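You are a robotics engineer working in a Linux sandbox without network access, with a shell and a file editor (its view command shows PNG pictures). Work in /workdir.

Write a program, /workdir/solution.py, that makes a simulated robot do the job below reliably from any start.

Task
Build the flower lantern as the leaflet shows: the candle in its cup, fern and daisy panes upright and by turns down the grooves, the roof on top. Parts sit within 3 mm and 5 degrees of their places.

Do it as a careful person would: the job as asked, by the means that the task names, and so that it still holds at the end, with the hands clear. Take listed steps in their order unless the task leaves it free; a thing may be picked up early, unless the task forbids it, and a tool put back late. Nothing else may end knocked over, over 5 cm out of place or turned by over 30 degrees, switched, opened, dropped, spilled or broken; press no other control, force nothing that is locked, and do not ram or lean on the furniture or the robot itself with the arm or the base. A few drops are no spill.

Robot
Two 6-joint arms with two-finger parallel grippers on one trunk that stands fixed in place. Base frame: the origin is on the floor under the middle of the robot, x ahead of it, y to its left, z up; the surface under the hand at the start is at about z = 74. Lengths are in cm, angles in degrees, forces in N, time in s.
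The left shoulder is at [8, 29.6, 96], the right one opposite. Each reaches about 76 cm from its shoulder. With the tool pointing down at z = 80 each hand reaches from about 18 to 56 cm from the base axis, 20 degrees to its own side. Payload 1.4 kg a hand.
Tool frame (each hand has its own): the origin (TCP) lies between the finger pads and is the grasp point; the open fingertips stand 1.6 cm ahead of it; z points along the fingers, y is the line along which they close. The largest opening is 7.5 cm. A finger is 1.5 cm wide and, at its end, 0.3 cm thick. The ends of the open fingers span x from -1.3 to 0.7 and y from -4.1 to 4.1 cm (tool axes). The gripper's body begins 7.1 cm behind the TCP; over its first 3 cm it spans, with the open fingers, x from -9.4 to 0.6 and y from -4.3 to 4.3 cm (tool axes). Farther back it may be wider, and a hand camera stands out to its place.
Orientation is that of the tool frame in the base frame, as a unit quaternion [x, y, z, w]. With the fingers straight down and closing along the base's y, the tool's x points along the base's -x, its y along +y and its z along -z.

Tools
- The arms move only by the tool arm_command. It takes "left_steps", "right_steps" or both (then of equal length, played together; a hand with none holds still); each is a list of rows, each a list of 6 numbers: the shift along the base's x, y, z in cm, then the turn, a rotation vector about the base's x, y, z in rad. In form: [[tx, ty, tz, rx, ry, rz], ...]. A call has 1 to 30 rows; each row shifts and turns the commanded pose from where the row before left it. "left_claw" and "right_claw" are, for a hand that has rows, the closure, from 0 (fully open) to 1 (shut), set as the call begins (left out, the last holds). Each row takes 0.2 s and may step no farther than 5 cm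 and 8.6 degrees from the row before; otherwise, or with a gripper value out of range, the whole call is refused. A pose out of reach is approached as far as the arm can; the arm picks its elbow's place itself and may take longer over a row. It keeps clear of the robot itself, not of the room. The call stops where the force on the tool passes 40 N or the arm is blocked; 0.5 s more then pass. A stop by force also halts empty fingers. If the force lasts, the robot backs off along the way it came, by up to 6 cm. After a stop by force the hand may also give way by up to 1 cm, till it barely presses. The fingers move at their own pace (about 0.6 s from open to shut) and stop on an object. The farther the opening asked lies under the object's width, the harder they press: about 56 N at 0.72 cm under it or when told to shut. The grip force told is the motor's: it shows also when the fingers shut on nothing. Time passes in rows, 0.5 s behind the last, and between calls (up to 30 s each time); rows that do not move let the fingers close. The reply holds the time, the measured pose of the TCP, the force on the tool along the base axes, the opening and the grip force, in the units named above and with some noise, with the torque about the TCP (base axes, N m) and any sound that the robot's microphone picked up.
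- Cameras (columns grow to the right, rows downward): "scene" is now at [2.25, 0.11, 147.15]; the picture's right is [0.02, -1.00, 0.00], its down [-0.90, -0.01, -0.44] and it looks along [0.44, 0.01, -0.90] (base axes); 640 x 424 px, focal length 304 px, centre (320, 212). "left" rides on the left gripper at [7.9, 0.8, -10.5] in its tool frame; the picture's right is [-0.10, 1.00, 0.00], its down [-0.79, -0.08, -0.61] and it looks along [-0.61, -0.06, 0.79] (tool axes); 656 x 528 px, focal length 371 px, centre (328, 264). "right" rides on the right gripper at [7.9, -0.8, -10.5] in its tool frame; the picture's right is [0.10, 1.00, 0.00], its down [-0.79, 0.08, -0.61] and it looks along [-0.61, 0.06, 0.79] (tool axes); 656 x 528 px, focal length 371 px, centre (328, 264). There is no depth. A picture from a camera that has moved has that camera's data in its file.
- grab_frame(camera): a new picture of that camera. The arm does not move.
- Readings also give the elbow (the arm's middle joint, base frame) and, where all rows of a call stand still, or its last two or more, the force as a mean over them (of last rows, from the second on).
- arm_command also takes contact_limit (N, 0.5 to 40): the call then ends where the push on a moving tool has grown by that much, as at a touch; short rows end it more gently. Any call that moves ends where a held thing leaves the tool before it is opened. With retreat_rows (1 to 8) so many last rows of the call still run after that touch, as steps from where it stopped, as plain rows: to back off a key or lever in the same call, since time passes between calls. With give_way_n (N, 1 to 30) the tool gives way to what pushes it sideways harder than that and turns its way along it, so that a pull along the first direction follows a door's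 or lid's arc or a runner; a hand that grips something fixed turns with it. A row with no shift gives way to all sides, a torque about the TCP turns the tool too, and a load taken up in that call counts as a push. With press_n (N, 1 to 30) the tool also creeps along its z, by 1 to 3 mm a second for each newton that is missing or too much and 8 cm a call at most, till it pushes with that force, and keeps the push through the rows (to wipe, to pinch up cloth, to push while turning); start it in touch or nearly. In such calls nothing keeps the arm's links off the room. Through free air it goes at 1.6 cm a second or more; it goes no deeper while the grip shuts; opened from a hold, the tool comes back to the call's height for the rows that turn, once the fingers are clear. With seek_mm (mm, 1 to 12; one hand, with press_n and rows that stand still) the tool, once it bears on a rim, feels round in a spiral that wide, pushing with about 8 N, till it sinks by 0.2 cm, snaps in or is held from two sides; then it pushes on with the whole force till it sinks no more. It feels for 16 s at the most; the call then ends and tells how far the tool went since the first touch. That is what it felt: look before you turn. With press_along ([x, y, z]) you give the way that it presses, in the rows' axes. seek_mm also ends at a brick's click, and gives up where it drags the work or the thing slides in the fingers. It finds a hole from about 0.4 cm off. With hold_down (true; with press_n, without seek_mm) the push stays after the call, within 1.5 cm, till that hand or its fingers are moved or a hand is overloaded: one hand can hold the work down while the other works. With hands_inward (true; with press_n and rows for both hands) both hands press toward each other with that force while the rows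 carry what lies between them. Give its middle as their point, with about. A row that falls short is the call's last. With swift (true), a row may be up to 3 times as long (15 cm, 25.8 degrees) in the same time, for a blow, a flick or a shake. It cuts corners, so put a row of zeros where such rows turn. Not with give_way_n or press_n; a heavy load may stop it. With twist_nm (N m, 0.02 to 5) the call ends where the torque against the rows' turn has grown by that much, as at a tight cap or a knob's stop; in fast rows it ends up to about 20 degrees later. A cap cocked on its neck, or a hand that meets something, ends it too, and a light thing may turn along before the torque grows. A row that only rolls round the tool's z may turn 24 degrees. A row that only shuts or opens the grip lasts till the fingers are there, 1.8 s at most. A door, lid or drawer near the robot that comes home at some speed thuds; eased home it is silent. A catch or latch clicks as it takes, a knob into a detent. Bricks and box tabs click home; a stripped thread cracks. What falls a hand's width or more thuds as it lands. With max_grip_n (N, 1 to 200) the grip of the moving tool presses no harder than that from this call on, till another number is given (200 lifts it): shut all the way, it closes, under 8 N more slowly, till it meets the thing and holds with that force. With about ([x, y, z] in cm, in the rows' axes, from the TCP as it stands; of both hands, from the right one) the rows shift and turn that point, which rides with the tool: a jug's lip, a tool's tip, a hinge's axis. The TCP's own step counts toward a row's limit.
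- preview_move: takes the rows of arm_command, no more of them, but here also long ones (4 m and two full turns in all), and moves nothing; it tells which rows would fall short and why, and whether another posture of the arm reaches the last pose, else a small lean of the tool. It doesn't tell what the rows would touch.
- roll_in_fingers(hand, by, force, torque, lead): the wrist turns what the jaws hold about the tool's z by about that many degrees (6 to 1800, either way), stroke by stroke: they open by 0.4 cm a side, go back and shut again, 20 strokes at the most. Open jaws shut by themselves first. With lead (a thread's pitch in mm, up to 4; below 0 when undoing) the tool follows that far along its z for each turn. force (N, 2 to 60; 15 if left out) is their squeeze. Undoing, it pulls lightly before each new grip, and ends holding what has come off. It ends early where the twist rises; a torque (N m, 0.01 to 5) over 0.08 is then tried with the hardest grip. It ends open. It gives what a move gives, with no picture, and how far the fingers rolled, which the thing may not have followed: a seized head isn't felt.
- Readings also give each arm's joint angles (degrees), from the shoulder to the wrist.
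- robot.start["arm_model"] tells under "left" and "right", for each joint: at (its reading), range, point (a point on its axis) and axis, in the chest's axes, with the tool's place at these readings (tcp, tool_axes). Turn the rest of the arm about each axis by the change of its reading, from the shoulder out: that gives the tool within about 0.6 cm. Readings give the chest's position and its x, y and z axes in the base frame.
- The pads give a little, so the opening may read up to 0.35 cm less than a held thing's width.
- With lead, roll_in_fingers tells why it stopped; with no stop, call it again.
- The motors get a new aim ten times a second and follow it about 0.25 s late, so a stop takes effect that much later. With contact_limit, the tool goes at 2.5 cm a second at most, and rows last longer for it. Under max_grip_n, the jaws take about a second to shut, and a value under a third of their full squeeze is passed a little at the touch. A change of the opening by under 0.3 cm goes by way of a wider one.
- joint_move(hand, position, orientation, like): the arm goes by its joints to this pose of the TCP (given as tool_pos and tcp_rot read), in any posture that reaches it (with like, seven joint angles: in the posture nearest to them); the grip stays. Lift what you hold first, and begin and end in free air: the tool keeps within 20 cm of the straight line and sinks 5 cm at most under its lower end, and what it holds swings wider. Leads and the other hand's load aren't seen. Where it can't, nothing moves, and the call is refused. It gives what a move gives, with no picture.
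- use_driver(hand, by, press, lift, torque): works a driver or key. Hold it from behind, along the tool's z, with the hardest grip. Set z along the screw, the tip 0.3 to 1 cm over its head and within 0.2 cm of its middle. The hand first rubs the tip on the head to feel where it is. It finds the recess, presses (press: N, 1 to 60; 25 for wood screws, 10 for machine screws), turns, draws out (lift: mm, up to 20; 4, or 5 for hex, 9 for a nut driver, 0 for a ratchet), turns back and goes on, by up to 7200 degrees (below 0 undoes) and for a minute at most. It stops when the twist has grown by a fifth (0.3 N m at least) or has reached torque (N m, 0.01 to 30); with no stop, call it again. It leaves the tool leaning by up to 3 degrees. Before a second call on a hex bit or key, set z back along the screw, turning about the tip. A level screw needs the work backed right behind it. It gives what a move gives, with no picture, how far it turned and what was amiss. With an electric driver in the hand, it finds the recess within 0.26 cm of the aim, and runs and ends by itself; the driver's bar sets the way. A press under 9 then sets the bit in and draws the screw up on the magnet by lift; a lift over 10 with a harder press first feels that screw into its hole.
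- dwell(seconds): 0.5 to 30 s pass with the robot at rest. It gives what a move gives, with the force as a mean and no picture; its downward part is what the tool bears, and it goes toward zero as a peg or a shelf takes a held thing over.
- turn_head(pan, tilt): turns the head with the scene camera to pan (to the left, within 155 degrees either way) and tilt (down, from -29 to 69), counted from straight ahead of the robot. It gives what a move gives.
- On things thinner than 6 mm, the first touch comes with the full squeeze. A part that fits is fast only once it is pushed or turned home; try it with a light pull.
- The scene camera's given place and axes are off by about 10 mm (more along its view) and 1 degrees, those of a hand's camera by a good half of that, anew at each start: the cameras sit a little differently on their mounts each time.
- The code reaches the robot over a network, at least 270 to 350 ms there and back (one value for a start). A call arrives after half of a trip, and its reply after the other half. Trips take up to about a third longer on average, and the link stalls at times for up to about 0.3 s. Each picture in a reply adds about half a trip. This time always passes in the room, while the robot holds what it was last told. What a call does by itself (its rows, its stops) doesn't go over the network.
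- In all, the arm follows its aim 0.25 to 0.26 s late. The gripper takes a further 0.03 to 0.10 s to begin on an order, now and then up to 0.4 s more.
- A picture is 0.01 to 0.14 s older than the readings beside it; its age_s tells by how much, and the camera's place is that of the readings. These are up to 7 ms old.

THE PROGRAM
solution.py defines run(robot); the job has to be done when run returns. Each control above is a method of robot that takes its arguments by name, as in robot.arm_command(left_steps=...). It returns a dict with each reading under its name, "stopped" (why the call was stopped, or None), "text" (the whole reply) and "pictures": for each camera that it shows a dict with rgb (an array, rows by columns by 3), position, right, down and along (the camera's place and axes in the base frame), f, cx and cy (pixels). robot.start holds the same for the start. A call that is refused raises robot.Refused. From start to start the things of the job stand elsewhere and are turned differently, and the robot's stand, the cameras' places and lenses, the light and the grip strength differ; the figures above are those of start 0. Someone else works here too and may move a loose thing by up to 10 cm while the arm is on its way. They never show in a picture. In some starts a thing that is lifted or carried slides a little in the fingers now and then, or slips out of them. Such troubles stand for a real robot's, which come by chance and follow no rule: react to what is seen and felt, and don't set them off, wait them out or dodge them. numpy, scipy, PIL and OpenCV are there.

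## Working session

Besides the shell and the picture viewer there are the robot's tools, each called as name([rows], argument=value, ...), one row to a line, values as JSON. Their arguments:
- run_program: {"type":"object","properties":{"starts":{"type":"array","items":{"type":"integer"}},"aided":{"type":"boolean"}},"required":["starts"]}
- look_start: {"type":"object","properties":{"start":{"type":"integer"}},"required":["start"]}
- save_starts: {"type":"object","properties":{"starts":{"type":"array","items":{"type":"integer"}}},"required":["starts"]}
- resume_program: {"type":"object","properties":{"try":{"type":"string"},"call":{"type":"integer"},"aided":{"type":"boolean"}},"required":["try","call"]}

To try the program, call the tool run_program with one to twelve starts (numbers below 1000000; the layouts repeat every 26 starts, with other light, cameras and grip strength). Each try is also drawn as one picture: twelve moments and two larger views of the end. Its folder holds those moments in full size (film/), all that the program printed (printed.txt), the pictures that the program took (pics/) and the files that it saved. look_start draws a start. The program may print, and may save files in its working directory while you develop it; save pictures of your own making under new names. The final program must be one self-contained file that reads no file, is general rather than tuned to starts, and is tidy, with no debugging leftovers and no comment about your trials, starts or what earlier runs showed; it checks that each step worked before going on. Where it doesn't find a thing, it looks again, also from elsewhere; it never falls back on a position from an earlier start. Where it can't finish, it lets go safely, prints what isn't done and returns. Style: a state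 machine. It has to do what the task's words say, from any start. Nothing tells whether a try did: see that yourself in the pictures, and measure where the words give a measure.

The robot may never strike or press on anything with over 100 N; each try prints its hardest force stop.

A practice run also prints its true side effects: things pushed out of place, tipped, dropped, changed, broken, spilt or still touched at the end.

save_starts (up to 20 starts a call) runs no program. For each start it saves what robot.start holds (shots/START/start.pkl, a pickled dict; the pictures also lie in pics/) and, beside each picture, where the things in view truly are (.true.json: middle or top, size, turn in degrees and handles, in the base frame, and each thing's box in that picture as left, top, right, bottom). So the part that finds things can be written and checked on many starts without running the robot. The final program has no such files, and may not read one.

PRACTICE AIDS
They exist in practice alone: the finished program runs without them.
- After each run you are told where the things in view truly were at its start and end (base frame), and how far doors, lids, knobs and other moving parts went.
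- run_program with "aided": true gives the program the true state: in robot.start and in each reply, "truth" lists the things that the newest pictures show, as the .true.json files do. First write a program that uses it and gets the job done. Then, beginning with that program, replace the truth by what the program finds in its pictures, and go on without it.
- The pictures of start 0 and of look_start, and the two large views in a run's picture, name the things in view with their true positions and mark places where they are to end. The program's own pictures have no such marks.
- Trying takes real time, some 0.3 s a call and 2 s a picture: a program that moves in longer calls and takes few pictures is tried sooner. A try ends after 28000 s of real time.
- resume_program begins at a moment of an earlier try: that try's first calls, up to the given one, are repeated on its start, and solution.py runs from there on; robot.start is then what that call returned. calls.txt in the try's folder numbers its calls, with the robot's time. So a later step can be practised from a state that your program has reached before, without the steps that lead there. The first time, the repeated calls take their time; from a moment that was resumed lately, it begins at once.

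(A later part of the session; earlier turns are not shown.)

```bash
cd /workdir && cat src/p4_arm.py src/p5_scene.py
```

```text
# ------------------------------------------------------------ what is known of the scene

class Belief:
    """A Kalman filter over each arm's six joint offsets and its shift, and the things' x, y and yaw."""

    PARTS = {"left": range(0, 9), "right": range(9, 18),
             "base": range(18, 21), "rack": range(21, 24), "candle": range(24, 27), "roof": range(27, 30)}
    ARM_SPREAD = np.array([1.0, 1.0, 1.0, 3, 3, 4, 0.7, 0.5, 0.6] * 2)

    def __init__(self):
        self.mean = np.zeros(30)
        self.covariance = np.diag(np.r_[self.ARM_SPREAD, [1.0] * 12] ** 2)
        self.known = set()
        self.backdrop = backdrop(90, 0)

    def tool(self, hand, joints):
        errors = self.mean[self.PARTS[hand]]
        return shift(*errors[6:]) @ forward(hand, joints + errors[:6])

    def joints(self, hand, tool):
        errors = self.mean[self.PARTS[hand]]
        return joints_for(hand, shift(*-errors[6:]) @ tool) - errors[:6]

    def camera(self, view):
        return self.tool(view.hand, view.joints) @ view.mount

    def place(self, name):
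        x, y, yaw = self.mean[self.PARTS[name]]
        return shift(x, y, TABLE_HEIGHT) @ turn("z", yaw)

    def put(self, name, pose, within=5.0, degrees=20.0):
        part = self.PARTS[name]
        self.mean[part] = *pose[:2, 3], heading_of(pose[:3, 0])
        self.covariance[part, :] = self.covariance[:, part] = 0
        self.loosen(name, within, degrees)
        self.known.add(name)

    def loosen(self, name, within, degrees):
        part = self.PARTS[name]
        self.covariance[part, part] += np.array([within, within, degrees * (name != "candle")]) ** 2

    def expect(self, view, name):
        """A thing's pose in the camera frame, its slopes over the state, and its covariance."""
        pose = inverse(self.camera(view)) @ self.place(name)
        slopes = np.zeros((6, len(self.mean)))
        for i in (*self.PARTS[view.hand], *self.PARTS[name]):
            self.mean[i] += 1e-3
            slopes[:, i] = to_twist(inverse(pose) @ inverse(self.camera(view)) @ self.place(name)) / 1e-3
            self.mean[i] -= 1e-3
        play = seen_from(inverse(view.mount @ pose), spread(0.12, 0.3))
        return pose, slopes, slopes @ self.covariance @ slopes.T + play

    def learn(self, view, name, fit):
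        """Takes in a fit, unless it calls for offsets that no arm has."""
        before = self.mean.copy()
        for _ in range(3):
            pose, slopes, covariance = self.expect(view, name)
            gain = self.covariance @ slopes.T @ np.linalg.inv(covariance)
            self.mean = before + gain @ (to_twist(inverse(pose) @ fit.pose) + slopes @ (self.mean - before))
        if np.linalg.norm(self.mean[:18] / self.ARM_SPREAD) > 6.5:
            self.mean = before
            return False
        left_over = np.linalg.inv(np.linalg.inv(covariance) + fit.information)
        self.covariance -= gain @ (covariance - left_over) @ gain.T
        part = self.PARTS[view.hand][:6]
        self.covariance[part, part] += 0.05 ** 2
        return True


# -------------------------------------------------------------------------------- arms

class Arm:
    """One arm, moved by true tool poses: it allows for joint offsets, sag and friction."""

    FRICTION = np.array([0.28, 0.75, 0.5, 0.38, 0.4, 0.31])     # degrees that a moving joint trails by
    QUIVER = FRICTION * [1, 1, -1, 1, 1, 1]                     # frees the joints, but hardly moves the tool
    FADING = np.array([2.4, -2.1, 1.8, -1.5, 1.2, -0.9, 0])

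    def __init__(self, robot, hand, belief):
        self.robot, self.hand, self.belief = robot, hand, belief
        self.read(robot.start)
        self.aim = self.reading             # the pose last commanded
        self.sag = np.zeros(6)              # the row from where the tool rests to its aim, friction apart
        self.drag = np.zeros(6)             # -1 to 1: the way each joint last moved
        self.stated_mount = inverse(self.reading) @ self.stated_pose(robot.start["pictures"][hand])
        self.mount = self.stated_mount
        self.load = None                    # what it holds: a shape and its pose in the tool frame
        self.gripped = None                 # that pose as the fingers shut

    @staticmethod
    def stated_pose(picture):
        axes = np.array([picture["right"], picture["down"], picture["along"]], float).T
        return frame(Rotation.from_matrix(axes).as_matrix(), picture["position"])

    def read(self, reply):
        hand = self.hand
        self.reading = frame(Rotation.from_quat(reply[f"{hand}_tcp_rot"]).as_matrix(), reply[f"{hand}_tool_pos"])
        self.joints = joints_for(hand, self.reading)
        self.opening = reply[f"{hand}_grip_width"]
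        self.force = np.array(reply[f"{hand}_contact_force"])

    @property
    def tool(self):
        return self.belief.tool(self.hand, self.joints)

    def joints_at(self, tool):
        return self.belief.joints(self.hand, tool)

    def margin(self, tool):
        """How many degrees the nearest joint limit is away at this pose; a stretched elbow's count less."""
        joints = self.joints_at(tool)
        return min(((joints - LOWEST) * [1, 1, 0.6, 1, 1, 1]).min(), (HIGHEST - joints).min())

    def room(self, tool, opening):
        """How far the hand stays off the robot's body as the robot itself reckons, without the joint offsets."""
        if tool[0, 3] > 36:
            return math.inf
        return clearance(carry(forward(self.hand, self.joints_at(tool)), hand_points(opening)), body_shape().solids)

    def eased(self, tool):
        """The pose, leant outward as far as the wrist's limit calls for, and drawn in to the arm's length."""
        for _ in range(100):
            joints = self.joints_at(tool)
            excess, outward = joints[3] - (HIGHEST[3] - 1.5), turn("z", -SIDE[self.hand] * joints[0])
            if excess > 0.05:
                lean = outward @ turn("y", -0.7 * excess) @ inverse(outward)
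                tool = frame(lean[:3, :3] @ tool[:3, :3], tool[:3, 3])
            elif joints[2] < LOWEST[2]:
                tool = shift(*-0.2 * outward[:3, 0]) @ tool
            else:
                break
        return tool

    def command(self, rows, **options):
        """Tells whether the rows ran without a stop and without falling short."""
        try:
            reply = self.robot.arm_command(**{f"{self.hand}_steps": rows}, **options)
        except self.robot.Refused:
            return False
        self.read(reply)
        self.aim = reduce(after_row, np.array(rows), self.aim)
        if not reply["stopped"] and near(self.aim, self.reading, 3, 7):
            return True
        self.aim, self.drag = self.reading, np.zeros(6)
        if not reply["stopped"] or np.linalg.norm(self.sag[:3]) > 1.5:
            self.sag = np.zeros(6)
        return False

    def steer(self, aims, **options):
        """Takes the aim through these joint angles."""
        rows, last = [], self.aim
        for joints in aims:
            pose = after_row(forward(self.hand, joints), self.sag)
            row, last = row_between(last, pose), pose
            parts = max(1, math.ceil(np.linalg.norm(row[:3]) / 4.8), math.ceil(np.linalg.norm(row[3:]) / 0.145))
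            rows += [(row / parts).tolist()] * parts
        return all(self.command(rows[first:first + 30], **options) for first in range(0, len(rows), 30))

    def joints_along(self, path):
        return np.clip([self.joints_at(tool) for tool in path], LOWEST + 0.5, HIGHEST - 0.5)

    def follow(self, path, settle=False, **options):
        """Takes a row for each pose. To settle, in free air, the joints quiver to rest at the last."""
        goals, aims = self.joints_along(path), []
        for last, joints in zip([self.joints, *goals], goals):
            way = np.sign(joints - last)
            self.drag = way + (self.drag - way) * np.exp(-abs(joints - last) / 0.17)
            aims.append(joints + self.FRICTION * self.drag)
        if not settle:
            return self.steer(aims, **options) and near(self.tool, path[-1], 2.5, 6)
        self.drag, rest = np.zeros(6), forward(self.hand, goals[-1])
        if not self.steer([*aims, *goals[-1] + np.outer(self.FADING, self.QUIVER)]):
            return False
        trust = 0.4 if near(self.reading, rest, 0.15, 0.4) else 0.85
        self.sag = self.sag + trust * row_between(self.reading, rest)
        return True

    def way_to(self, start, goal, step, rows=1):
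        """Poses on the direct way round the shoulder, turning the way that the wrist allows."""
        change = self.joints_at(goal) - self.joints_at(start)
        swing = SIDE[self.hand] * (change[5] - change[0])
        swing += wrap(heading_of(goal[:3, 1]) - heading_of(start[:3, 1]) - swing)
        rest = to_twist(inverse(start) @ turn("z", -swing) @ goal)[3:]
        first, last = (pose[:3, 3] - SHOULDER[self.hand] for pose in (start, goal))
        sweep = wrap(heading_of(last) - heading_of(first))
        run = carry(turn("z", -sweep), last) - first
        angle = abs(swing) + math.degrees(np.linalg.norm(rest))
        count = max(rows, math.ceil(np.linalg.norm(last - first) / step), math.ceil(angle / (2.5 * step)))
        return [self.eased(frame((turn("z", s * swing) @ start @ from_twist(np.r_[0, 0, 0, s * rest]))[:3, :3],
                                 SHOULDER[self.hand] + carry(turn("z", s * sweep), first + s * run)))
                for s in np.arange(1, count + 1) / count]

    def move(self, goal, step=1.5, **options):
        return self.follow(self.way_to(self.tool, goal, step, 2), **options)

    def drawn_back(self, tool):
        """The pose, shifted so far that neither the hand nor its load reaches the leaflets."""
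        points, (normal, offset) = hand_points(7.5), np.split(self.belief.backdrop[0], [3])
        if self.load:
            points = np.vstack([points, carry(self.load[1], self.load[0].edges[:, 0])])
        depth = max(0.0, -(carry(tool, points) @ normal + offset).min())
        return self.eased(shift(*depth * normal[:2] / (normal[:2] @ normal[:2])) @ tool)

    def travel(self, goal, height, step=2.6, **options):
        """Goes up to the height, across, and down to the goal."""
        raised = [shift(z=height - pose[2, 3]) @ pose for pose in (self.tool, goal) if pose[2, 3] < height - 0.3]
        stops = [self.tool, *raised, goal]
        return self.follow([self.drawn_back(pose) for a, b in zip(stops, stops[1:]) for pose in self.way_to(a, b, step)],
                           **options)

    def dipped(self, tool, depth):
        """The pose after the shoulder alone has lowered the tool by this much."""
        joints = self.joints_at(tool)
        joints[1] += math.degrees(depth / (math.dist(tool[:2, 3], SHOULDER[self.hand][:2]) - 2))
        return self.belief.tool(self.hand, joints)

    def dip(self, depth):
        """Lowers the tool by the shoulder alone, so that friction cannot lead it off its arc."""
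        start = joints_for(self.hand, after_row(self.aim, -self.sag))
        change = self.joints_at(self.dipped(self.tool, depth))[1] - self.joints[1] + math.copysign(self.FRICTION[1], depth)
        return self.steer([start + [0, share * change, 0, 0, 0, 0] for share in np.linspace(0, 1, 7)[1:]])

    def wiggle_to(self, goal):
        """Goes slowly with the joints quivering, so that a part feels its way past a rim."""
        goals = self.joints_along(self.way_to(self.tool, goal, 0.15, 6))
        goals = np.vstack([goals, [goals[-1]] * len(self.FADING)])
        sizes = np.r_[self.FADING[0] * (-1.0) ** np.arange(len(goals) - len(self.FADING), 0, -1), self.FADING]
        self.drag = np.zeros(6)
        return self.steer(goals + 0.8 * np.outer(sizes, self.QUIVER))

    def open_to(self, width):
        self.command([[0.0] * 6] * 3, **{f"{self.hand}_claw": float(np.clip(1 - width / 7.5, 0, 1))})

    def look(self, picture=None):
        picture = picture or self.robot.grab_frame(camera=self.hand)["pictures"][self.hand]
        view = View(picture, self.mount)
        view.hand, view.load = self.hand, self.load
        view.joints = joints_for(self.hand, self.stated_pose(picture) @ inverse(self.stated_mount))
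        view.cover(finger_pieces(self.opening))
        return view

    def take(self, shape, held):
        """Measures where the fingers have shut on a part that still stands as it stood."""
        covariance = seen_from(shift(*inverse(held)[:3, 3]), spread([0.15, 0.06, 0.05], [0.6, 0.4, 0.5]))
        fit = self.look().refine(shape, inverse(self.mount) @ held, covariance)
        self.gripped = self.mount @ fit.pose if fit.support > 0.55 else held
        self.load = shape, self.gripped

    def check_load(self, view, others):
        """Measures how the load sits now: it may have slid down and swung about the pads."""
        shape, held = self.load
        seen = Shape().add(shape).hide_behind(others, inverse(self.tool @ held))
        prior, pads = inverse(self.mount) @ self.gripped, shift(*inverse(self.gripped)[:3, 3])
        covariance = seen_from(pads, spread([0.05, 0.06, 0.4], [0.6, 2.5, 0.5]))

        def fit_from(drop, swing, width=1.0):
            start = inverse(self.mount) @ held @ pads @ shift(z=-drop) @ turn("y", swing) @ inverse(pads)
            return view.refine(seen, prior, width ** 2 * covariance, start)

        def score(fit):
            slide = to_twist(inverse(held @ pads) @ self.mount @ fit.pose @ pads)
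            risen = (inverse(self.gripped) @ self.mount @ fit.pose @ pads)[2, 3] > pads[2, 3] + 0.25
            return fit.support - 0.015 * min(5.0, np.linalg.norm(slide / [0.15, 0.1, 0.4, 0.02, 0.03, 0.02])) - 0.15 * risen

        fits = [fit_from(drop, swing) for drop in (0, 0.3, 0.6, 0.9, 1.2) for swing in (0, -2.5, 2.5, -5, 5)]
        if max(fit.support for fit in fits) < 0.68:
            fits += [fit_from(drop, swing, 3) for drop in np.arange(0, 2.8, 0.3) for swing in range(-12, 13, 4)]
        fit = max(fits, key=score)
        if fit.support > 0.48:
            self.load = view.load = shape, self.mount @ fit.pose
        return fit.support > 0.48

    def calibrate(self, picture=None):
        """Finds where the camera really sits on the hand, from the outlines of the fingers."""
        view = View(picture or self.robot.grab_frame(camera=self.hand)["pictures"][self.hand], self.mount)
        fingers, prior = finger_shape(self.hand, round(self.opening, 2)), inverse(self.stated_mount)
        covariance = seen_from(self.stated_mount, spread([0.4, 0.4, 0.9], 0.4))
        fit = max((view.refine(fingers, prior, covariance, view.align(fingers, prior, covariance))
                   for _ in range(4)), key=lambda fit: fit.support)
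        if fit.support > 0.65:
            self.mount = inverse(fit.pose)
        return fit.support > 0.65


# ------------------------------------------------------------------------------- scene

class Scene:
    """The parts: what stands where, and finding them in pictures."""

    PERIOD = {"base": 60, "rack": 180, "candle": 12, "roof": 60}
    ENOUGH_EDGES = {"base": 80, "rack": 70, "candle": 25, "roof": 60}

    def __init__(self):
        self.belief = Belief()
        self.kinds = [EITHER_PANE] * 6      # the panes go by the numbers of the pockets that they came from
        self.rests = {k: ("rack", pocket) for k, pocket in enumerate(POCKETS)}      # on what, and in what pose
        self.rests.update(candle=("candle", np.eye(4)), roof=("roof", np.eye(4)))
        self.seated = {}                    # the parts that are in their places; for a pane, in which groove
        self.fallen = set()                 # the parts that may have come to lean on something
        self.sighting = {}
        self.overviews = []

    def needed(self):
        """The things that the job still has to do with."""
        holders = {"base", *(thing for thing, _ in self.rests.values())}
        if any(k not in self.seated for k in range(6)):
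            holders.add("rack")
        return [name for name in ("base", "rack", "roof", "candle") if name in holders]

    def patterns(self):
        """The ways to have ferns and daisies by turns in the grooves that agree with the seated panes."""
        return [kinds for kinds in ([FERN, DAISY] * 3, [DAISY, FERN] * 3)
                if all(groove is None or kinds[groove] == self.kinds[key] for key, groove in self.seated.items())]

    def free_grooves(self, pattern, kind):
        return [k for k in range(6) if pattern[k] == kind and k not in self.seated.values()]

    def stance(self, name):
        """How a thing is raised and tipped at its place."""
        thing, pose = self.rests.get(name, (None, None))
        return pose if thing == name else np.eye(4)

    def stand_alone(self, name, pose):
        """Has a part that rests in this pose followed as a thing of its own."""
        self.belief.put(name, pose, 0.6, 4)
        self.rests[name] = name, inverse(self.belief.place(name)) @ pose

    def shape(self, name):
        """A thing with the parts that rest on it, and the table around it."""
        bare, radius = {"base": (base_shape, 9.8), "rack": (rack_shape, 11.5),
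                        "candle": (candle_shape, 3.4), "roof": (roof_shape, 9.8)}[name]
        shape = Shape().add(bare(), self.stance(name)).surround(radius)
        for key, (thing, pose) in self.rests.items():
            if thing == name and key in range(6):
                shape.add(pane_shape(self.kinds[key], 0.35 if name == "rack" else 0.05), pose, edges=False)
            elif thing == name != key:
                shape.hide_behind(candle_shape() if key == "candle" else roof_shape(), pose)
        return shape

    def obstacles(self, *apart_from):
        shape = Shape().hide_behind(body_shape(), np.eye(4))
        shape.solids.append(self.belief.backdrop)
        for name in self.belief.known.difference(apart_from):
            shape.hide_behind(self.shape(name), self.belief.place(name))
        return shape

    def as_seen(self, view, name, pose):
        """The thing's shape, with all that may stand between it and the camera."""
        shape = self.shape(name).hide_behind(self.obstacles(name), inverse(self.belief.camera(view) @ pose))
        if view.load:
            shape.hide_behind(view.load[0], inverse(view.mount @ pose) @ view.load[1])
        return shape

    def convincing(self, name, fit, support=0.5, edges=0.6):
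        share = fit.count / self.ENOUGH_EDGES[name]
        return fit.support > support and share >= edges and fit.tint > (0.35 if fit.support > 0.7 and share > 2 else 0.6)

    def in_sight(self, view, name):
        pose = self.belief.expect(view, name)[0]
        return len(view.visible_edges(self.as_seen(view, name, pose), pose)[0]) > 1.5 * self.ENOUGH_EDGES[name]

    def track(self, view, name):
        """Looks for a thing near its last place. Tells whether it is there."""
        pose, _, covariance = self.belief.expect(view, name)
        shape = self.as_seen(view, name, pose)
        fit = view.locate(shape, pose, covariance)
        if not self.convincing(name, fit, 0.62):
            nudged = view.locate(shape, pose, covariance + spread([0.8, 0.8, 0], [0, 0, 5 * (name != "candle")]))
            if nudged.support > fit.support + 0.05 and self.convincing(name, nudged):
                fit = nudged
                self.belief.loosen(name, 0.8, 5)
        return self.convincing(name, fit) and self.note(view, name, fit)

    def search(self, view, name):
        """Looks for a thing all over the picture. Tells whether it was found."""
        table = inverse(self.belief.camera(view)) @ shift(z=TABLE_HEIGHT)
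        shape, best = self.shape(name), Fit(table)
        yaws = heading_of(self.belief.place(name)[:3, 0]) + np.arange(6, self.PERIOD[name], 12) - self.PERIOD[name] / 2
        for x, y, yaw in view.candidates(shape, table, yaws, 6):
            pose = table @ shift(x, y) @ turn("z", yaw)
            covariance = spread([1.2, 1.2, 0.8], [3.5, 3.5, 9]) * (9 if name in self.fallen else 1)
            seen = self.as_seen(view, name, pose)
            fit = view.refine(seen, pose, covariance, view.align(seen, pose, covariance))
            in_frame = (abs(view.project(fit.pose[:3, 3]) - view.centre) < view.centre).all()
            if in_frame and self.convincing(name, fit, 0.64, 1.35) and fit.support * fit.tint > best.support * best.tint:
                best = fit
            if best.support * best.tint > 0.68:
                break
        if not best.count:
            return False
        if name == "base":
            best.pose = max((best.pose @ sixth for sixth in SIXTH_TURNS), key=lambda pose: round(view.tint(shape, pose), 2))
        last, found = self.belief.place(name), self.belief.camera(view) @ best.pose
        if name in self.fallen:
            self.stand_alone(name, found @ self.stance(name))
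            return self.track(view, name)
        self.belief.put(name, found)
        pose, _, covariance = self.belief.expect(view, name)
        fit = view.refine(self.as_seen(view, name, best.pose), pose, covariance, best.pose)
        if not (self.convincing(name, fit, 0.62, 1) and self.note(view, name, fit)):
            self.belief.put(name, last)
            self.belief.known.discard(name)
        return name in self.belief.known

    def note(self, view, name, fit):
        if not self.belief.learn(view, name, fit):
            return False
        self.sighting[name] = view, fit.pose
        return True

    def seen_at(self, name):
        """The thing's pose as its last picture shows it; true to that arm's model near that spot."""
        view, pose = self.sighting[name]
        return self.belief.camera(view) @ pose

    def find_part(self, view, name, key, part):
        """The pose in which a part rests on a thing just tracked; None if it is not about where it should be."""
        entry, thing = self.rests.pop(key), self.sighting[name][1]
        shape = Shape().add(part).hide_behind(self.as_seen(view, name, thing), inverse(entry[1]))
        self.rests[key] = entry
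        close, wide = spread([0.2, 0.2, 0.6], 2), spread([1.2, 1.2, 0.8], [5, 5, 15])
        for covariance in (close, wide, wide) if key == "roof" else (close,):
            fit = view.locate(shape, thing @ entry[1], covariance)
            if fit.support > 0.6 and fit.tint > 0.45 and fit.count > 15:
                return inverse(thing) @ fit.pose
        return None

    def sort_panes(self):
        """Tells ferns from daisies by their colours, as far as the rack's last picture shows them."""
        view, pose = self.sighting["rack"]
        solids = self.as_seen(view, "rack", pose).solids
        for k in (k for k in range(6) if self.kinds[k] == EITHER_PANE):
            pane = Shape().add(pane_shape(EITHER_PANE, 0.35), POCKETS[k])
            pane.solids = solids
            points, _ = view.visible_patches(pane, pose)
            fern, daisy = view.colours_at(carry(pose, points))[[FERN, DAISY]].sum(1)
            if max(fern, daisy) > max(3, 4 * min(fern, daisy)):
                self.kinds[k] = FERN if fern > daisy else DAISY

    def find_backdrop(self):
        """Finds the line along which the overviews show the table meeting the leaflets' white foot."""
        distances, headings = np.arange(30, 85, 0.5), np.arange(-60, 61, 2.0)
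        grid = np.stack(np.meshgrid(distances, np.arange(-50, 50.0), TABLE_HEIGHT, indexing="ij"), -1).reshape(-1, 3)
        lengths = np.zeros((len(headings), len(distances) - 3))
        for view, (k, heading) in itertools.product(self.overviews, enumerate(headings)):
            points = carry(inverse(self.belief.camera(view)) @ turn("z", heading), grid)
            shown, colours = view.shows(points), np.zeros((2, len(points)))
            colours[:, shown] = view.colours_at(points[shown])[[TABLE, WAX]] > 0.5
            table, paper = colours.reshape(2, len(distances), -1)
            lengths[k] += (table[:-3] * paper[3:]).sum(1)
        best = lengths.max(1).argmax()
        if lengths.max() > 20:
            nearest = (lengths[best] > 0.6 * lengths.max()).argmax()
            self.belief.backdrop = backdrop(distances[nearest] + 1, headings[best])

    def bare_table(self, points):
        """Whether the overviews show table under these points, where no known thing hides them."""
        solids = self.obstacles().solids
        seen, bare = np.zeros((2, len(points)), bool)
        for view in self.overviews:
            camera = self.belief.camera(view)
            placed = carry(inverse(camera), points)
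            shown = view.shows(placed) & ~hidden(camera[:3, 3], points, solids)
            seen |= shown
            bare[shown] |= view.colours_at(placed[shown])[TABLE] > 0.5
        return (seen & ~bare).sum() <= 1
```

```bash
cd /workdir && cat src/p6_plan.py
```

```text
# ---------------------------------------------------------------------------- planning

@dataclass(eq=False)
class Part:
    """How one sort of part is gripped and set in."""

    shape: Shape
    turns: list         # that leave it as it is
    grips: list         # tool poses in the part's frame, the best first
    width: float        # between the pads
    opening: float      # of the fingers as they come down over it
    above: float        # this far over the grip the fingertips clear the part
    mouth: float        # how far over its seat the part enters what guides it
    play: tuple         # how far off it may be there, along its x and y


def grips_at(point, tilts, headings=(0,)):
    return [tool_at(point, heading, tilt) for tilt in tilts for heading in headings]


CANDLE = Part(candle_shape(), [turn("z", 15 * k) for k in range(24)], grips_at((0, 0, 4.1), (23, 26, 20, 29)),
              width=2 * CANDLE_RADIUS, opening=5.4, above=4.6, mouth=0.8, play=(0.09, 0.09))
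PANE = Part(held_pane_shape(), HALF_TURNS, grips_at((-0.9, 0, 9.0), (5, 10, 0, 15, -5, 20, 25)),
            width=PANE_THICKNESS, opening=3.0, above=3.4, mouth=POST_TOP - PLATE, play=(0.09, 0.055))
ROOF = Part(roof_shape(), SIXTH_TURNS, grips_at((0, 0, 4.8), (10, 15, 5, 20, 25, 30, 35), (0, 20, 40)),
            width=2 * KNOB_RADIUS, opening=5.5, above=3.0, mouth=POST_TOP - ROOF_SEAT, play=(0.09, 0.09))
BASE = Part(base_shape(), SIXTH_TURNS, grips_at((POST_CIRCLE, 0, POST_TOP - 0.9), (15, 20, 10, 25, 5, 30, 0), (90, -90)),
            width=2 * POST_RADIUS, opening=4.0, above=3.4, mouth=0, play=(1, 1))
PARTS = {"candle": CANDLE, **dict.fromkeys(range(6), PANE), "roof": ROOF, "base": BASE}

USABLE, SAFE, EASY = 1.0, 3.0, 6.0      # margins to the joint limits, in degrees


@dataclass(eq=False)
class Transfer:
    """One part's way, by one arm, from where it rests to a seat."""

    key: object                 # the part's name, or a pane's number
    arm: Arm
    grip: np.ndarray
    source: str                 # the thing that it is taken from, which may be the part itself
    pickup: np.ndarray          # the part's pose on that thing
    margin: float               # to the joint limits; below 0 where the hand has no room
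    merit: float
    target: str = "base"        # the thing that it goes onto, or the table
    seat: np.ndarray = None     # the part's pose on that
    groove: int = None

    @property
    def part(self):
        return PARTS[self.key]


def worth(transfers):
    return min((min(plan.margin, SAFE) for plan in transfers), default=SAFE), sum(plan.merit for plan in transfers)


def best_of(transfers):
    return max(transfers, key=lambda plan: worth([plan]))


class Planner:
    """Chooses arms, grips and places that are within reach and clear of the other things."""

    def __init__(self, scene, arms):
        self.scene, self.arms = scene, arms
        self.failed = []        # arms and tool poses at which a grip did not work out
        self.blocked = []       # places on the table at which a thing could not be set down

    @staticmethod
    def rate(arm, tool, rise, opening, solids):
        """The margin and the merit of a tool pose that is come to from this far above."""
        margin, room = min(EASY, arm.margin(tool), arm.margin(shift(z=rise) @ tool)), 0.7
        if solids and margin > USABLE:
            room = min(room, clearance(carry(tool, hand_points(opening)), solids), arm.room(tool, opening))
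        if room < 0.15:
            return -10.0, -20.0
        return margin, margin + 5 * room - abs(arm.joints_at(tool)[5]) / 100

    def pickups(self, key, grips=None):
        """For each arm and grip, the best way round to take a part."""
        part, (source, rest) = PARTS[key], self.scene.rests[key]
        grips = grips or part.grips
        thing, solids = self.scene.belief.place(source), self.scene.obstacles().solids

        def option(arm, rank, pose):
            tool = thing @ pose @ grips[rank]
            margin, merit = self.rate(arm, tool, part.above + 3, part.opening, solids)
            failures = sum(arm is other and near(tool, tried, 2, 20) for other, tried in self.failed)
            return Transfer(key, arm, grips[rank], source, pose, margin, merit - 2 * rank / len(grips) - 3 * failures)

        plans = [best_of(option(arm, rank, rest @ turned) for turned in part.turns)
                 for arm in self.arms.values() for rank in range(len(grips))]
        return [plan for plan in plans if plan.margin > USABLE] or [best_of(plans)]

    def all_pickups(self):
        return {key: self.pickups(key) for key in self.scene.rests if key not in self.scene.seated}

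    def best_seat(self, plan, thing, seats, solids):
        """The margin, the merit and the pose of the best of these seats on a thing."""
        rise = 3.0 if plan.target == "table" else POST_TOP + 1.0 - seats[0][2, 3]
        return max(((*self.rate(plan.arm, shift(z=0.2) @ thing @ seat @ plan.grip, rise, plan.part.width + 1.0, solids),
                     seat) for seat in seats), key=lambda option: option[1])

    @staticmethod
    def seats_on_base(part, groove):
        if part is PANE:
            return [GROOVES[groove] @ half for half in HALF_TURNS]
        seat = turn("z", 30) @ shift(z=PLATE) if part is CANDLE else shift(z=ROOF_SEAT)
        return [sixth @ seat for sixth in SIXTH_TURNS]

    def schedule(self, base, pickups, thorough=True):
        """The best transfers for all that is left, in the leaflet's order, with the base at this pose."""
        scene, seats = self.scene, {}
        solids = thorough and scene.obstacles("base", "roof").hide_behind(scene.shape("base"), base).solids

        def seated(plan, groove):
            index = plan.arm, id(plan.grip), groove
            if index not in seats:
                seats[index] = self.best_seat(plan, base, self.seats_on_base(plan.part, groove), solids)
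            margin, merit, seat = seats[index]
            return replace(plan, margin=min(margin, plan.margin), merit=merit + plan.merit, seat=seat, groove=groove)

        @cache
        def best(key, groove=None):
            return best_of(seated(plan, groove) for plan in pickups[key])

        def panes_for(pattern):
            plans = []
            for kind in (FERN, DAISY):
                panes = [k for k in range(6) if k in pickups and scene.kinds[k] == kind]
                plans += max(([best(*pair) for pair in zip(panes, order)]
                              for order in itertools.permutations(scene.free_grooves(pattern, kind))), key=worth)
            return plans

        candle, roof = ([best(key)] if key in pickups else [] for key in ("candle", "roof"))
        return candle + max(map(panes_for, scene.patterns()), key=worth) + roof

    def held_to(self, plan, target, seats, groove=None):
        """A transfer of the part in the hand to the best of these seats."""
        plan = replace(plan, grip=inverse(plan.arm.load[1]), target=target, groove=groove)
        thing = shift(z=TABLE_HEIGHT) if target == "table" else self.scene.belief.place(target)
        plan.margin, plan.merit, plan.seat = self.best_seat(plan, thing, seats, self.scene.obstacles().solids)
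        return plan

    def reseat(self, plan):
        """The best seat on the base for the part in the hand."""
        scene = self.scene
        grooves = [None] if plan.part is not PANE else [
            k for pattern in scene.patterns() for k in scene.free_grooves(pattern, scene.kinds[plan.key])]
        return best_of(self.held_to(plan, "base", self.seats_on_base(plan.part, k), k) for k in grooves)

    def is_free(self, spot):
        return all(math.dist(spot[:2, 3], place[:2, 3]) > 4 for place in self.blocked)

    def put_back(self, plan):
        """A place where the part in the hand is safe: an empty pocket, bare table, or else where it stood."""
        scene, moved = self.scene, None
        stood = shift(z=-TABLE_HEIGHT) @ scene.belief.place(plan.source) @ plan.pickup
        if plan.part is PANE and "rack" in scene.belief.known:
            taken = [pose for thing, pose in scene.rests.values() if thing == "rack"]
            moved = self.held_to(plan, "rack", [pocket @ half for pocket in POCKETS for half in HALF_TURNS
                                                if not any(near(pocket, pose, 2, 360) for pose in taken)])
        if moved and moved.margin > 0:
            return moved
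        if plan.part is not BASE and len(self.blocked) < 3:
            return self.table_spot(plan, stood) or replace(plan, target="table", seat=stood)
        return replace(plan, target="table", seat=stood)

    def table_spot(self, plan, stood):
        """A transfer to the nearest bare place on the table from which the part can be taken again."""
        part, solids = plan.part, self.scene.obstacles().solids
        outline = ring(12, 9.0 if part is ROOF else 3.0, TABLE_HEIGHT)
        spots = [shift(x, y) for x in np.arange(24, 56, 1.5) for y in np.arange(-42, 42.1, 1.5)]
        for spot in sorted(spots, key=lambda spot: math.dist(spot[:2, 3], stood[:2, 3])):
            foot = carry(spot, np.vstack([outline, outline * [0.5, 0.5, 1]]))
            if self.is_free(spot) and clearance(foot + UP, solids) > 0.8 and self.scene.bare_table(foot):
                moved = self.held_to(plan, "table", [spot @ turned for turned in part.turns])
                tools = (shift(z=TABLE_HEIGHT) @ spot @ turned @ part.grips[0] for turned in part.turns)
                if moved.margin > SAFE and any(self.rate(arm, tool, part.above + 3, part.opening, solids)[0] > SAFE + 2
                                               for tool in tools for arm in self.arms.values()):
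                    return moved
        return None

    def candle_move(self):
        """How to fetch a candle that stands too near the robot for the grip that sets it in."""
        return replace(best_of(self.pickups("candle", grips_at((0, 0, 3.6), (10, 0, -5, -10, -15)))), target="table")

    def base_move(self, pickups):
        """The shortest move of the base that brings all that is to come within easy reach."""
        base, others = self.scene.belief.place("base"), self.scene.obstacles("base").solids
        foot = np.vstack([ring(6, 8.3, 0), ring(6, 7.2, 0) @ turn("z", 30)[:3, :3]])
        outline = np.vstack([foot + UP, ring(6, 7.6, 10)])
        gap = min(1.0, clearance(carry(base, outline), others))
        moves = [(max(0, math.hypot(x, y) - 4.6) + math.hypot(x, y) / 2 + abs(yaw) / 12, shift(x, y) @ base @ turn("z", yaw))
                 for x in np.arange(-15, 4, 1.5) for y in np.arange(-15, 16, 1.5) for yaw in range(-24, 25, 12)]
        options = []
        for cost, goal in sorted(moves, key=lambda move: move[0]):
            if options and cost > options[0][0] + 2:
                break
            way = (blend(base, goal, share) for share in (1, 0.7, 0.4))
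            if not self.is_free(goal) or any(clearance(carry(pose, outline), others) < gap for pose in way):
                continue
            for thorough in (False, True):
                margin = min(plan.margin for plan in self.schedule(goal, pickups, thorough))
                if margin < SAFE + 0.8:
                    break
            else:
                plan = self.scene.bare_table(carry(goal, 1.1 * foot)) and self.base_grip(goal)
                if plan:
                    options.append((cost, margin, plan))
                    if margin >= EASY:
                        break
        return max(options, key=lambda option: option[1] - option[0])[2] if options else None

    def base_grip(self, goal):
        """How to take the base by a post and set it down at the goal."""
        base, own = self.scene.belief.place("base"), self.scene.shape("base").solids
        others, plans = self.scene.obstacles("base").solids, []
        for arm, sixth, (rank, grip) in itertools.product(self.arms.values(), SIXTH_TURNS, enumerate(BASE.grips)):
            if clearance(carry(sixth @ grip, hand_points(BASE.opening)), own) > 0.15:
                margin, merit = min(self.rate(arm, pose @ sixth @ grip, BASE.above + 3, BASE.opening, others)
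                                    for pose in (base, goal))
                merit -= 0.15 * rank + 3 * sum(near(base @ sixth @ grip, tried, 2, 20) for _, tried in self.failed)
                plans.append(Transfer("base", arm, grip, "base", sixth, margin, merit,
                                      "table", shift(z=-TABLE_HEIGHT) @ goal @ sixth))
        return max((plan for plan in plans if plan.margin > USABLE), key=lambda plan: plan.merit, default=None)

    @staticmethod
    def viewpoint(arm, point, distance, lowest, swing=0.0, tilt=15.0):
        """A tool pose from which the camera has the point above the fingertips."""
        options = []
        sight = arm.mount[:3, 3] + distance * np.array([-0.34, 0, 0.94])
        straight = heading_of(point - SHOULDER[arm.hand])
        for aside, lean in itertools.product(range(-45, 46, 15), range(-10, 56, 5)):
            tool = tool_at(point, straight + swing + aside, lean) @ shift(*-sight)
            tool[2, 3] = max(tool[2, 3], lowest)
            merit = min(arm.margin(tool), 4) + min(arm.room(tool, 7.5), 3) - abs(aside) / 30 - abs(lean - tilt) / 15
            options.append((merit, tool))
        return arm.eased(max(options, key=lambda option: option[0])[1])
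```

```bash
cd /workdir && cat src/p7_job.py
```

```text
# ----------------------------------------------------------------------- state machine

CLEAR = 88.5        # what the hand carries, or its fingertips, pass over the things at this height
TOUCH = 14.0        # a push of so many newtons ends a move toward the work
LOOKOUTS = [[(28, 18, -5), (29, 27, -75)], [(27, 41, -70), (26, 14, -85)], [(34, 26, 15), (36, 10, -25)],
            [(27, 12, -50), (34, 8, 60), (30, 36, -40)]]
BIASES = [(0, 0), (0, 0), (0, 1), (0, -1), (1, 0), (-1, 0), (0, 0), (1, 1), (-1, -1), (1, -1), (-1, 1), (0, 2), (0, -2)]
PATIENCE = 40


class Job:
    """Each state does one step, checks it, and returns the next state."""

    def __init__(self, robot):
        self.robot = robot
        self.scene = Scene()
        self.belief = self.scene.belief
        self.arms = {hand: Arm(robot, hand, self.belief) for hand in SIDE}
        self.planner = Planner(self.scene, self.arms)
        self.busy = None                # the arm that is over the work; the other is parked
        self.plan = None
        self.resume = self.sort_panes   # the state to go on with after a survey
        self.misses = 0                 # how often the part in the hand has not gone in
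        self.base_moves = 0
        self.setbacks = 0
        self.trouble = None             # why the job is being given up

    def run(self):
        state = self.wake
        while state:
            state = state()

    # --- helpers

    def name_of(self, key):
        return {FERN: "fern pane", DAISY: "daisy pane"}.get(self.scene.kinds[key], "pane") if key in range(6) else key

    def setback(self, trouble, state, weight=1):
        print(f"{trouble[0].upper()}{trouble[1:]}.")
        self.setbacks += weight
        return state if self.setbacks <= PATIENCE else self.give_up(trouble)

    def give_up(self, trouble):
        """The state that lets go safely: what the hand holds is put back first."""
        first_time, self.trouble, self.setbacks = not self.trouble, self.trouble or trouble, PATIENCE - 6
        if not (self.plan and self.plan.arm.load):
            return self.finish
        if not first_time:
            self.belief.known.discard("rack")
        return self.put_back

    def lost(self, name, resume):
        self.belief.known.discard(name)
        self.resume = resume
        return self.setback(f"the {name} is not where it was", self.survey)

    def height_for(self, arm):
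        hanging = -arm.load[1][:3, 3] @ arm.load[1][:3, 2] if arm.load else 2.2
        roof_is_up = "roof" in self.scene.rests and self.scene.rests["roof"][1][2, 3] > 5
        return CLEAR + hanging + 3 * roof_is_up

    def go(self, arm, goal, **options):
        if self.busy not in (None, arm):
            self.park(self.busy)
        self.busy = arm
        return arm.travel(arm.eased(goal), self.height_for(arm), **options)

    def park(self, arm):
        side = SIDE[arm.hand]
        arm.travel(arm.eased(tool_at((20, 46 * side, 104), 45 * side, 10)), self.height_for(arm) + 4)

    def rise(self, arm, by=0.0):
        arm.move(arm.eased(shift(z=max(by, self.height_for(arm) - arm.tool[2, 3])) @ arm.tool))

    def look_at(self, arm, name, distance=30.0, **options):
        point = carry(self.belief.place(name), [0, 0, 4])
        self.go(arm, self.planner.viewpoint(arm, point, distance, self.height_for(arm) + 3, **options))
        return arm.look()

    def arms_by_nearness(self, name):
        y = self.belief.place(name)[1, 3]
        return sorted(self.arms.values(), key=lambda arm: -SIDE[arm.hand] * y)

    def take_stock(self, view):
        """Follows the known things that a picture shows, and searches it for the others."""
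        scene, known = self.scene, self.belief.known
        for name in scene.needed():
            if name in known and scene.in_sight(view, name) and not scene.track(view, name):
                known.discard(name)
            if name not in known and (name != "candle" or known):
                scene.search(view, name)
        scene.overviews = scene.overviews[-7:] + [view]

    def missing(self):
        return [name for name in self.scene.needed() if name not in self.belief.known]

    def holding(self):
        return self.plan.arm.opening > 0.4 * self.plan.part.width

    def let_go(self):
        arm, part = self.plan.arm, self.plan.part
        arm.open_to(part.width + (1.0 if part is CANDLE else 1.8))
        arm.load = None
        self.rise(arm, part.above + 2.5)

    def grip_pose(self):
        return self.scene.seen_at(self.plan.source) @ self.plan.pickup @ self.plan.grip

    def seat(self):
        """Where the part is to rest; after a miss, a little beside that."""
        bias = 1.6 * np.multiply(BIASES[self.misses], self.plan.part.play)
        return self.scene.seen_at(self.plan.target) @ self.plan.seat @ shift(*bias)

    def seat_pose(self, height):
        """The tool's pose with the part this high over its seat."""
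        return self.seat() @ shift(z=height) @ inverse(self.plan.arm.load[1])

    def off_seat(self):
        """The part's place, seen from its seat."""
        return (inverse(self.seat()) @ self.plan.arm.tool @ self.plan.arm.load[1])[:3, 3]

    def mouth(self):
        return POCKET_DEPTH if self.plan.target == "rack" else self.plan.part.mouth

    # --- finding the parts

    def wake(self):
        for arm in sorted(self.arms.values(), key=lambda arm: SIDE[arm.hand] * arm.tool[1, 3]):
            found = arm.calibrate(self.robot.start["pictures"][arm.hand])
            self.park(arm)
            if not (found or arm.calibrate()):
                print(f"The {arm.hand} camera does not show its fingers well; its stated place is used.")
        return self.survey

    def survey(self):
        """Looks about, from more and more places, until all that is needed is found."""
        if self.busy and self.missing():
            self.take_stock(self.look_at(self.busy, self.missing()[0], 36))
        for lookouts in LOOKOUTS:
            for arm in sorted(self.arms.values(), key=lambda arm: arm is not self.busy):
                for x, y, heading in lookouts:
                    if not self.missing():
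                        return self.resume
                    side = SIDE[arm.hand]
                    self.go(arm, tool_at((x, y * side, 102), heading * side, 12))
                    self.take_stock(arm.look())
        if self.missing():
            return self.setback(f"the {self.missing()[0]} is nowhere to be seen", self.survey, PATIENCE // 2)
        return self.resume

    def sort_panes(self):
        """Looks at the things with each arm, and at the rack until every pane is told."""
        scene = self.scene
        scene.sort_panes()
        scene.find_backdrop()
        for arm, first in zip(self.arms_by_nearness("rack")[::-1], ("roof", "rack")):
            for name, swing in ((first, 0), ("base", -25), ("base", 25)):
                self.take_stock(self.look_at(arm, name, swing=swing))
                scene.sort_panes()
            scene.find_backdrop()
        for swing, tilt in ((0, 25), (35, 25), (-35, 25), (60, 15), (-60, 15), (0, 40)):
            if EITHER_PANE in scene.kinds:
                self.take_stock(self.look_at(self.busy, "rack", swing=swing, tilt=tilt))
                scene.sort_panes()
        if scene.kinds.count(FERN) == scene.kinds.count(DAISY) == 3:
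            return self.choose
        scene.kinds = [EITHER_PANE] * 6
        self.setbacks += 8
        return self.lost("rack", self.sort_panes)

    # --- taking a part

    def choose(self):
        """Plans the next part's transfer, or first a move of the base to within reach."""
        if self.trouble or len(self.scene.seated) == 8:
            return self.finish
        if self.setbacks > PATIENCE:
            return self.give_up("the parts cannot be brought within reach")
        if self.missing():
            return self.lost(self.missing()[0], self.choose)
        pickups = self.planner.all_pickups()
        plans = self.planner.schedule(self.belief.place("base"), pickups)
        self.plan = min(plans, key=lambda plan: plan.source != "base")
        soon = [self.plan] if self.plan.part is CANDLE or self.base_moves > 1 else plans
        if self.plan.source == "candle" and best_of(pickups["candle"]).margin < SAFE:
            self.plan = best_of([self.plan, self.planner.candle_move()])
            self.setbacks += 2
        elif worth(soon)[0] < (SAFE if self.base_moves < 2 else USABLE) and self.plan.source != "base":
            self.plan = self.planner.base_move(pickups) or self.plan
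            self.base_moves += 1
            self.setbacks += 2
        if self.plan.margin < USABLE:
            self.belief.known.discard(self.plan.source)
            self.resume = self.choose
            return self.setback(f"the {self.name_of(self.plan.key)} or its seat is out of reach", self.survey, 10)
        return self.approach

    def approach(self):
        plan, scene = self.plan, self.scene
        arm, above = plan.arm, plan.part.above
        grip = self.belief.place(plan.source) @ plan.pickup @ plan.grip
        self.planner.failed.append((arm, grip))
        arm.open_to(plan.part.opening)
        self.go(arm, shift(z=above + 3.5) @ grip, settle=True)
        if not scene.track(arm.look(), plan.source):
            return self.lost(plan.source, self.choose)
        for _ in range(3):
            arm.move(shift(z=above) @ self.grip_pose(), settle=True)
            if not scene.track(arm.look(), plan.source):
                return self.lost(plan.source, self.choose)
            if near(arm.tool, shift(z=above) @ self.grip_pose(), 0.5, 2.5):
                return self.grasp
        return self.setback(f"the hand does not come to rest over the {self.name_of(plan.key)}", self.review)

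    def grasp(self):
        plan, scene = self.plan, self.scene
        arm, part = plan.arm, plan.part
        descended = arm.move(shift(z=0.5) @ self.grip_pose(), 0.5, contact_limit=TOUCH)
        for _ in range(3):
            if not (descended and arm.move(self.grip_pose(), settle=True)):
                break
            view = arm.look()
            if not scene.track(view, plan.source) and scene.in_sight(view, plan.source):
                break
            off = to_twist(inverse(self.grip_pose()) @ arm.tool)
            if np.linalg.norm(off[:3]) < 0.3:
                arm.open_to(0)
                if abs(arm.opening + 0.12 - part.width) > min(0.3, 0.45 * part.width):
                    break
                arm.take(part.shape, inverse(plan.grip @ from_twist(off * [1, 0, 1, 0, 1, 0])))
                self.planner.failed.pop()
                return self.set_down if part is BASE else self.lift
        arm.open_to(part.opening)
        self.rise(arm, part.above + 3)
        return self.setback(f"the grip on the {self.name_of(plan.key)} missed", self.review)

    def review(self):
        """Looks whether other things have come to stand in the way."""
        self.take_stock(self.look_at(self.plan.arm, self.plan.source, 36))
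        return self.choose

    def lift(self):
        plan = self.plan
        del self.scene.rests[plan.key]
        self.belief.known.discard(plan.key)
        self.misses = 0
        plan.arm.move(shift(z=2.5) @ plan.arm.tool, 0.8)
        if not self.holding():
            return self.dropped
        return self.carry if plan.target == "base" else self.put_back

    # --- setting it in

    def carry(self):
        """Brings the part over its seat, and measures how it sits in the fingers."""
        plan, scene = self.plan, self.scene
        arm = plan.arm
        height = POST_TOP + (3.2 if plan.part is ROOF else 2.3) - plan.seat[2, 3]
        over = shift(z=height) @ self.belief.place(plan.target) @ plan.seat @ inverse(arm.load[1])
        if plan.part is ROOF:
            over = max((over @ shift(y=15 * side) for side in (-1, 1)), key=lambda tool: self.outlook(arm, tool))
        self.go(arm, over, settle=True)
        if not self.holding():
            return self.dropped
        view = arm.look()
        if not arm.check_load(view, scene.obstacles()):
            return self.setback(f"the {self.name_of(plan.key)} has shifted in the fingers", self.put_back, 10)
        if not scene.track(view, plan.target):
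            return self.lost(plan.target, self.reseat)
        if arm.margin(self.seat_pose(0.2)) < 0:
            return self.setback(f"the seat of the {self.name_of(plan.key)} is out of reach", self.reseat)
        return self.line_up

    def outlook(self, arm, tool):
        """How good a pose is for seeing the base past the roof in the hand."""
        camera = arm.eased(tool) @ arm.mount
        points = carry(self.belief.place("base"), base_shape().edges[::5, 0])
        placed = carry(inverse(camera), points)
        in_frame = (abs(placed[:, :2]) < placed[:, 2:] * [0.85, 0.68]).all(1)
        solids = Shape().hide_behind(arm.load[0], tool @ arm.load[1]).solids
        return (in_frame & ~hidden(camera[:3, 3], points, solids)).mean() + min(arm.margin(tool), 0) / 20

    def line_up(self):
        """Brings the part to rest just over what guides it."""
        plan, last = self.plan, self.mouth() + 0.8
        arm, height = plan.arm, self.off_seat()[2]
        heights = [height] if plan.part is ROOF else np.arange(last, height - 1, 5)[::-1]
        for height in (*heights, last, last):
            if near(arm.tool, self.seat_pose(last), 0.15, 1):
                break
            arrived = arm.move(self.seat_pose(height), 0.9, settle=True)
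            if not self.holding():
                return self.dropped
            if not arrived:
                return self.withdraw
            if plan.part is not ROOF and not self.scene.track(arm.look(), plan.target):
                self.rise(arm)
                return self.lost(plan.target, self.reseat)
        return self.enter

    def enter(self):
        """Steadies the part over the mouth and dips it in. Where it meets the rim, it is wiggled."""
        arm, mouth = self.plan.arm, self.mouth()
        over = arm.dipped(self.seat_pose(mouth), -0.35)
        for _ in range(4):
            arm.move(over, settle=True)
            astray = (inverse(over @ arm.load[1]) @ arm.tool @ arm.load[1])[:2, 3]
            if (abs(astray) < self.plan.part.play).all():
                break
        arm.dip(self.off_seat()[2] - mouth + 0.6)
        if self.off_seat()[2] > mouth - 0.3 and self.holding():
            arm.wiggle_to(self.seat_pose(mouth - 0.7))
        if not self.holding():
            return self.dropped
        # The roof's short way in is hard to feel, but it is safe on the posts until the camera tells.
        off, doubt = self.off_seat(), 0.15 + 0.1 * self.misses if self.plan.part is ROOF else 0
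        return self.lower if off[2] < mouth - 0.3 + doubt and np.hypot(*off[:2]) < 0.8 else self.withdraw

    def lower(self):
        """Slides the part down until it rests, and lets go."""
        arm, before = self.plan.arm, math.inf
        while 0.2 < (left := self.off_seat()[2]) < before - 0.15 and self.holding():
            step = 3.5 if before < math.inf else 1.2
            arm.move(self.seat_pose(max(left - step, -0.25)), 0.5, contact_limit=TOUCH)
            before = left
        if left > 1.5 and self.holding():
            return self.withdraw
        self.let_go()
        return self.verify

    def withdraw(self):
        self.rise(self.plan.arm)
        self.misses += 1
        if self.misses < len(BIASES):
            return self.carry
        return self.setback(f"the {self.name_of(self.plan.key)} does not go in", self.put_back, 10)

    def reseat(self):
        """Finds the part in the hand a seat within reach; else it is put back."""
        if self.plan.target != "base":
            return self.put_back
        self.plan = self.planner.reseat(self.plan)
        return self.carry if self.plan.margin > USABLE else self.put_back

    def put_back(self):
        self.plan, self.misses = self.planner.put_back(self.plan), 0
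        return self.set_down if self.plan.target == "table" else self.carry

    def set_down(self):
        """Sets what the hand holds on the table, and lets go only where it has come down."""
        plan = self.plan
        arm, goal = plan.arm, shift(z=TABLE_HEIGHT) @ plan.seat
        over, measured = shift(z=3) @ goal @ inverse(arm.load[1]), True
        if plan.part is BASE:
            arm.travel(over, over[2, 3] + 0.5, 0.6)
        elif self.go(arm, over, settle=True) and self.holding():
            measured = arm.check_load(arm.look(), self.scene.obstacles())
        if self.holding():
            arm.move(shift(z=-0.3) @ goal @ inverse(arm.load[1]), 0.25, contact_limit=TOUCH)
        place = arm.tool @ arm.load[1]
        if self.holding() and measured and place[2, 3] > goal[2, 3] + 0.6 and len(self.planner.blocked) < 4:
            self.planner.blocked.append(place @ inverse(plan.pickup) if plan.part is BASE else place)
            self.rise(arm, 3)
            return self.setback(f"the {self.name_of(plan.key)} does not come down on the table", self.put_back)
        self.let_go()
        if plan.part is PANE:
            return self.give_up("the rack cannot take the pane back")
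        if plan.part is BASE:
            place = place @ inverse(plan.pickup)
        else:
            self.scene.rests[plan.key] = plan.key, np.eye(4)
        self.belief.put(plan.key, place, 0.6, 4)
        if self.scene.track(self.look_at(arm, plan.key), plan.key):
            return self.choose
        return self.lost(plan.key, self.choose)

    # --- checking

    def sighted(self, thing, pose):
        """Looks, from up to three sides, how the part rests on a thing where it should have this pose."""
        plan, scene = self.plan, self.scene
        shape = pane_shape(scene.kinds[plan.key]) if plan.part is PANE else plan.part.shape
        placed = self.belief.place(thing) @ pose
        edge_on = heading_of(placed[:3, 0]) - heading_of(placed[:3, 3] - SHOULDER[plan.arm.hand])
        swings = sorted((0, -35, 35), key=lambda swing: plan.part is PANE and abs(wrap(swing - edge_on, 180)) < 30)
        scene.rests[plan.key], found = (thing, pose), None
        self.belief.loosen(thing, 0.2, 1)
        for swing in swings:
            view = self.look_at(plan.arm, thing, swing=swing, tilt=25 if plan.part is ROOF else 15)
            if scene.track(view, thing) or scene.search(view, thing):
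                rest = scene.find_part(view, thing, plan.key, shape)
                found = found if rest is None else rest
                if rest is not None and self.in_place(rest, pose):
                    return rest
        return found

    def in_place(self, rest, seat):
        off = inverse(seat) @ rest
        height, lean = (0.3, 2) if self.plan.part is ROOF else (0.45, 4)
        return abs(off[2, 3]) < height and np.hypot(*off[:2, 3]) < 0.45 and lean_of(off) < lean

    def verify(self):
        """Looks whether the part sits in its seat; one that is askew will be taken again."""
        plan, scene = self.plan, self.scene
        rest = self.sighted(plan.target, plan.seat)
        if rest is None:
            return self.seek
        if plan.target == "base" and self.in_place(rest, plan.seat):
            scene.seated[plan.key] = plan.groove
            return self.choose
        scene.rests[plan.key] = plan.target, rest
        if plan.part is ROOF:
            scene.stand_alone("roof", scene.seen_at("base") @ rest)
        return self.setback(f"the {self.name_of(plan.key)} is not yet in its place", self.choose, 3)

    def dropped(self):
        self.let_go()
        return self.setback(f"the {self.name_of(self.plan.key)} has slipped out of the fingers",
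                            self.seek if self.plan.target == "table" else self.verify)

    def seek(self):
        """Looks for a part that is not in its seat."""
        plan, scene = self.plan, self.scene
        if plan.part is not PANE:
            scene.rests[plan.key] = plan.key, np.eye(4)
            scene.fallen.add(plan.key)
            return self.lost(plan.key, self.choose)
        rest = self.sighted(plan.source, plan.pickup)
        if rest is None:
            del scene.rests[plan.key]
            return self.give_up(f"the {self.name_of(plan.key)} is not to be found")
        return self.choose

    def finish(self):
        if self.busy:
            self.park(self.busy)
        undone = [self.name_of(key) for key in PARTS if key != "base" and key not in self.scene.seated]
        print(f"Not done, as {self.trouble}. Not in place: {', '.join(undone)}." if undone else "The lantern is built.")


def run(robot):
    Job(robot).run()
```

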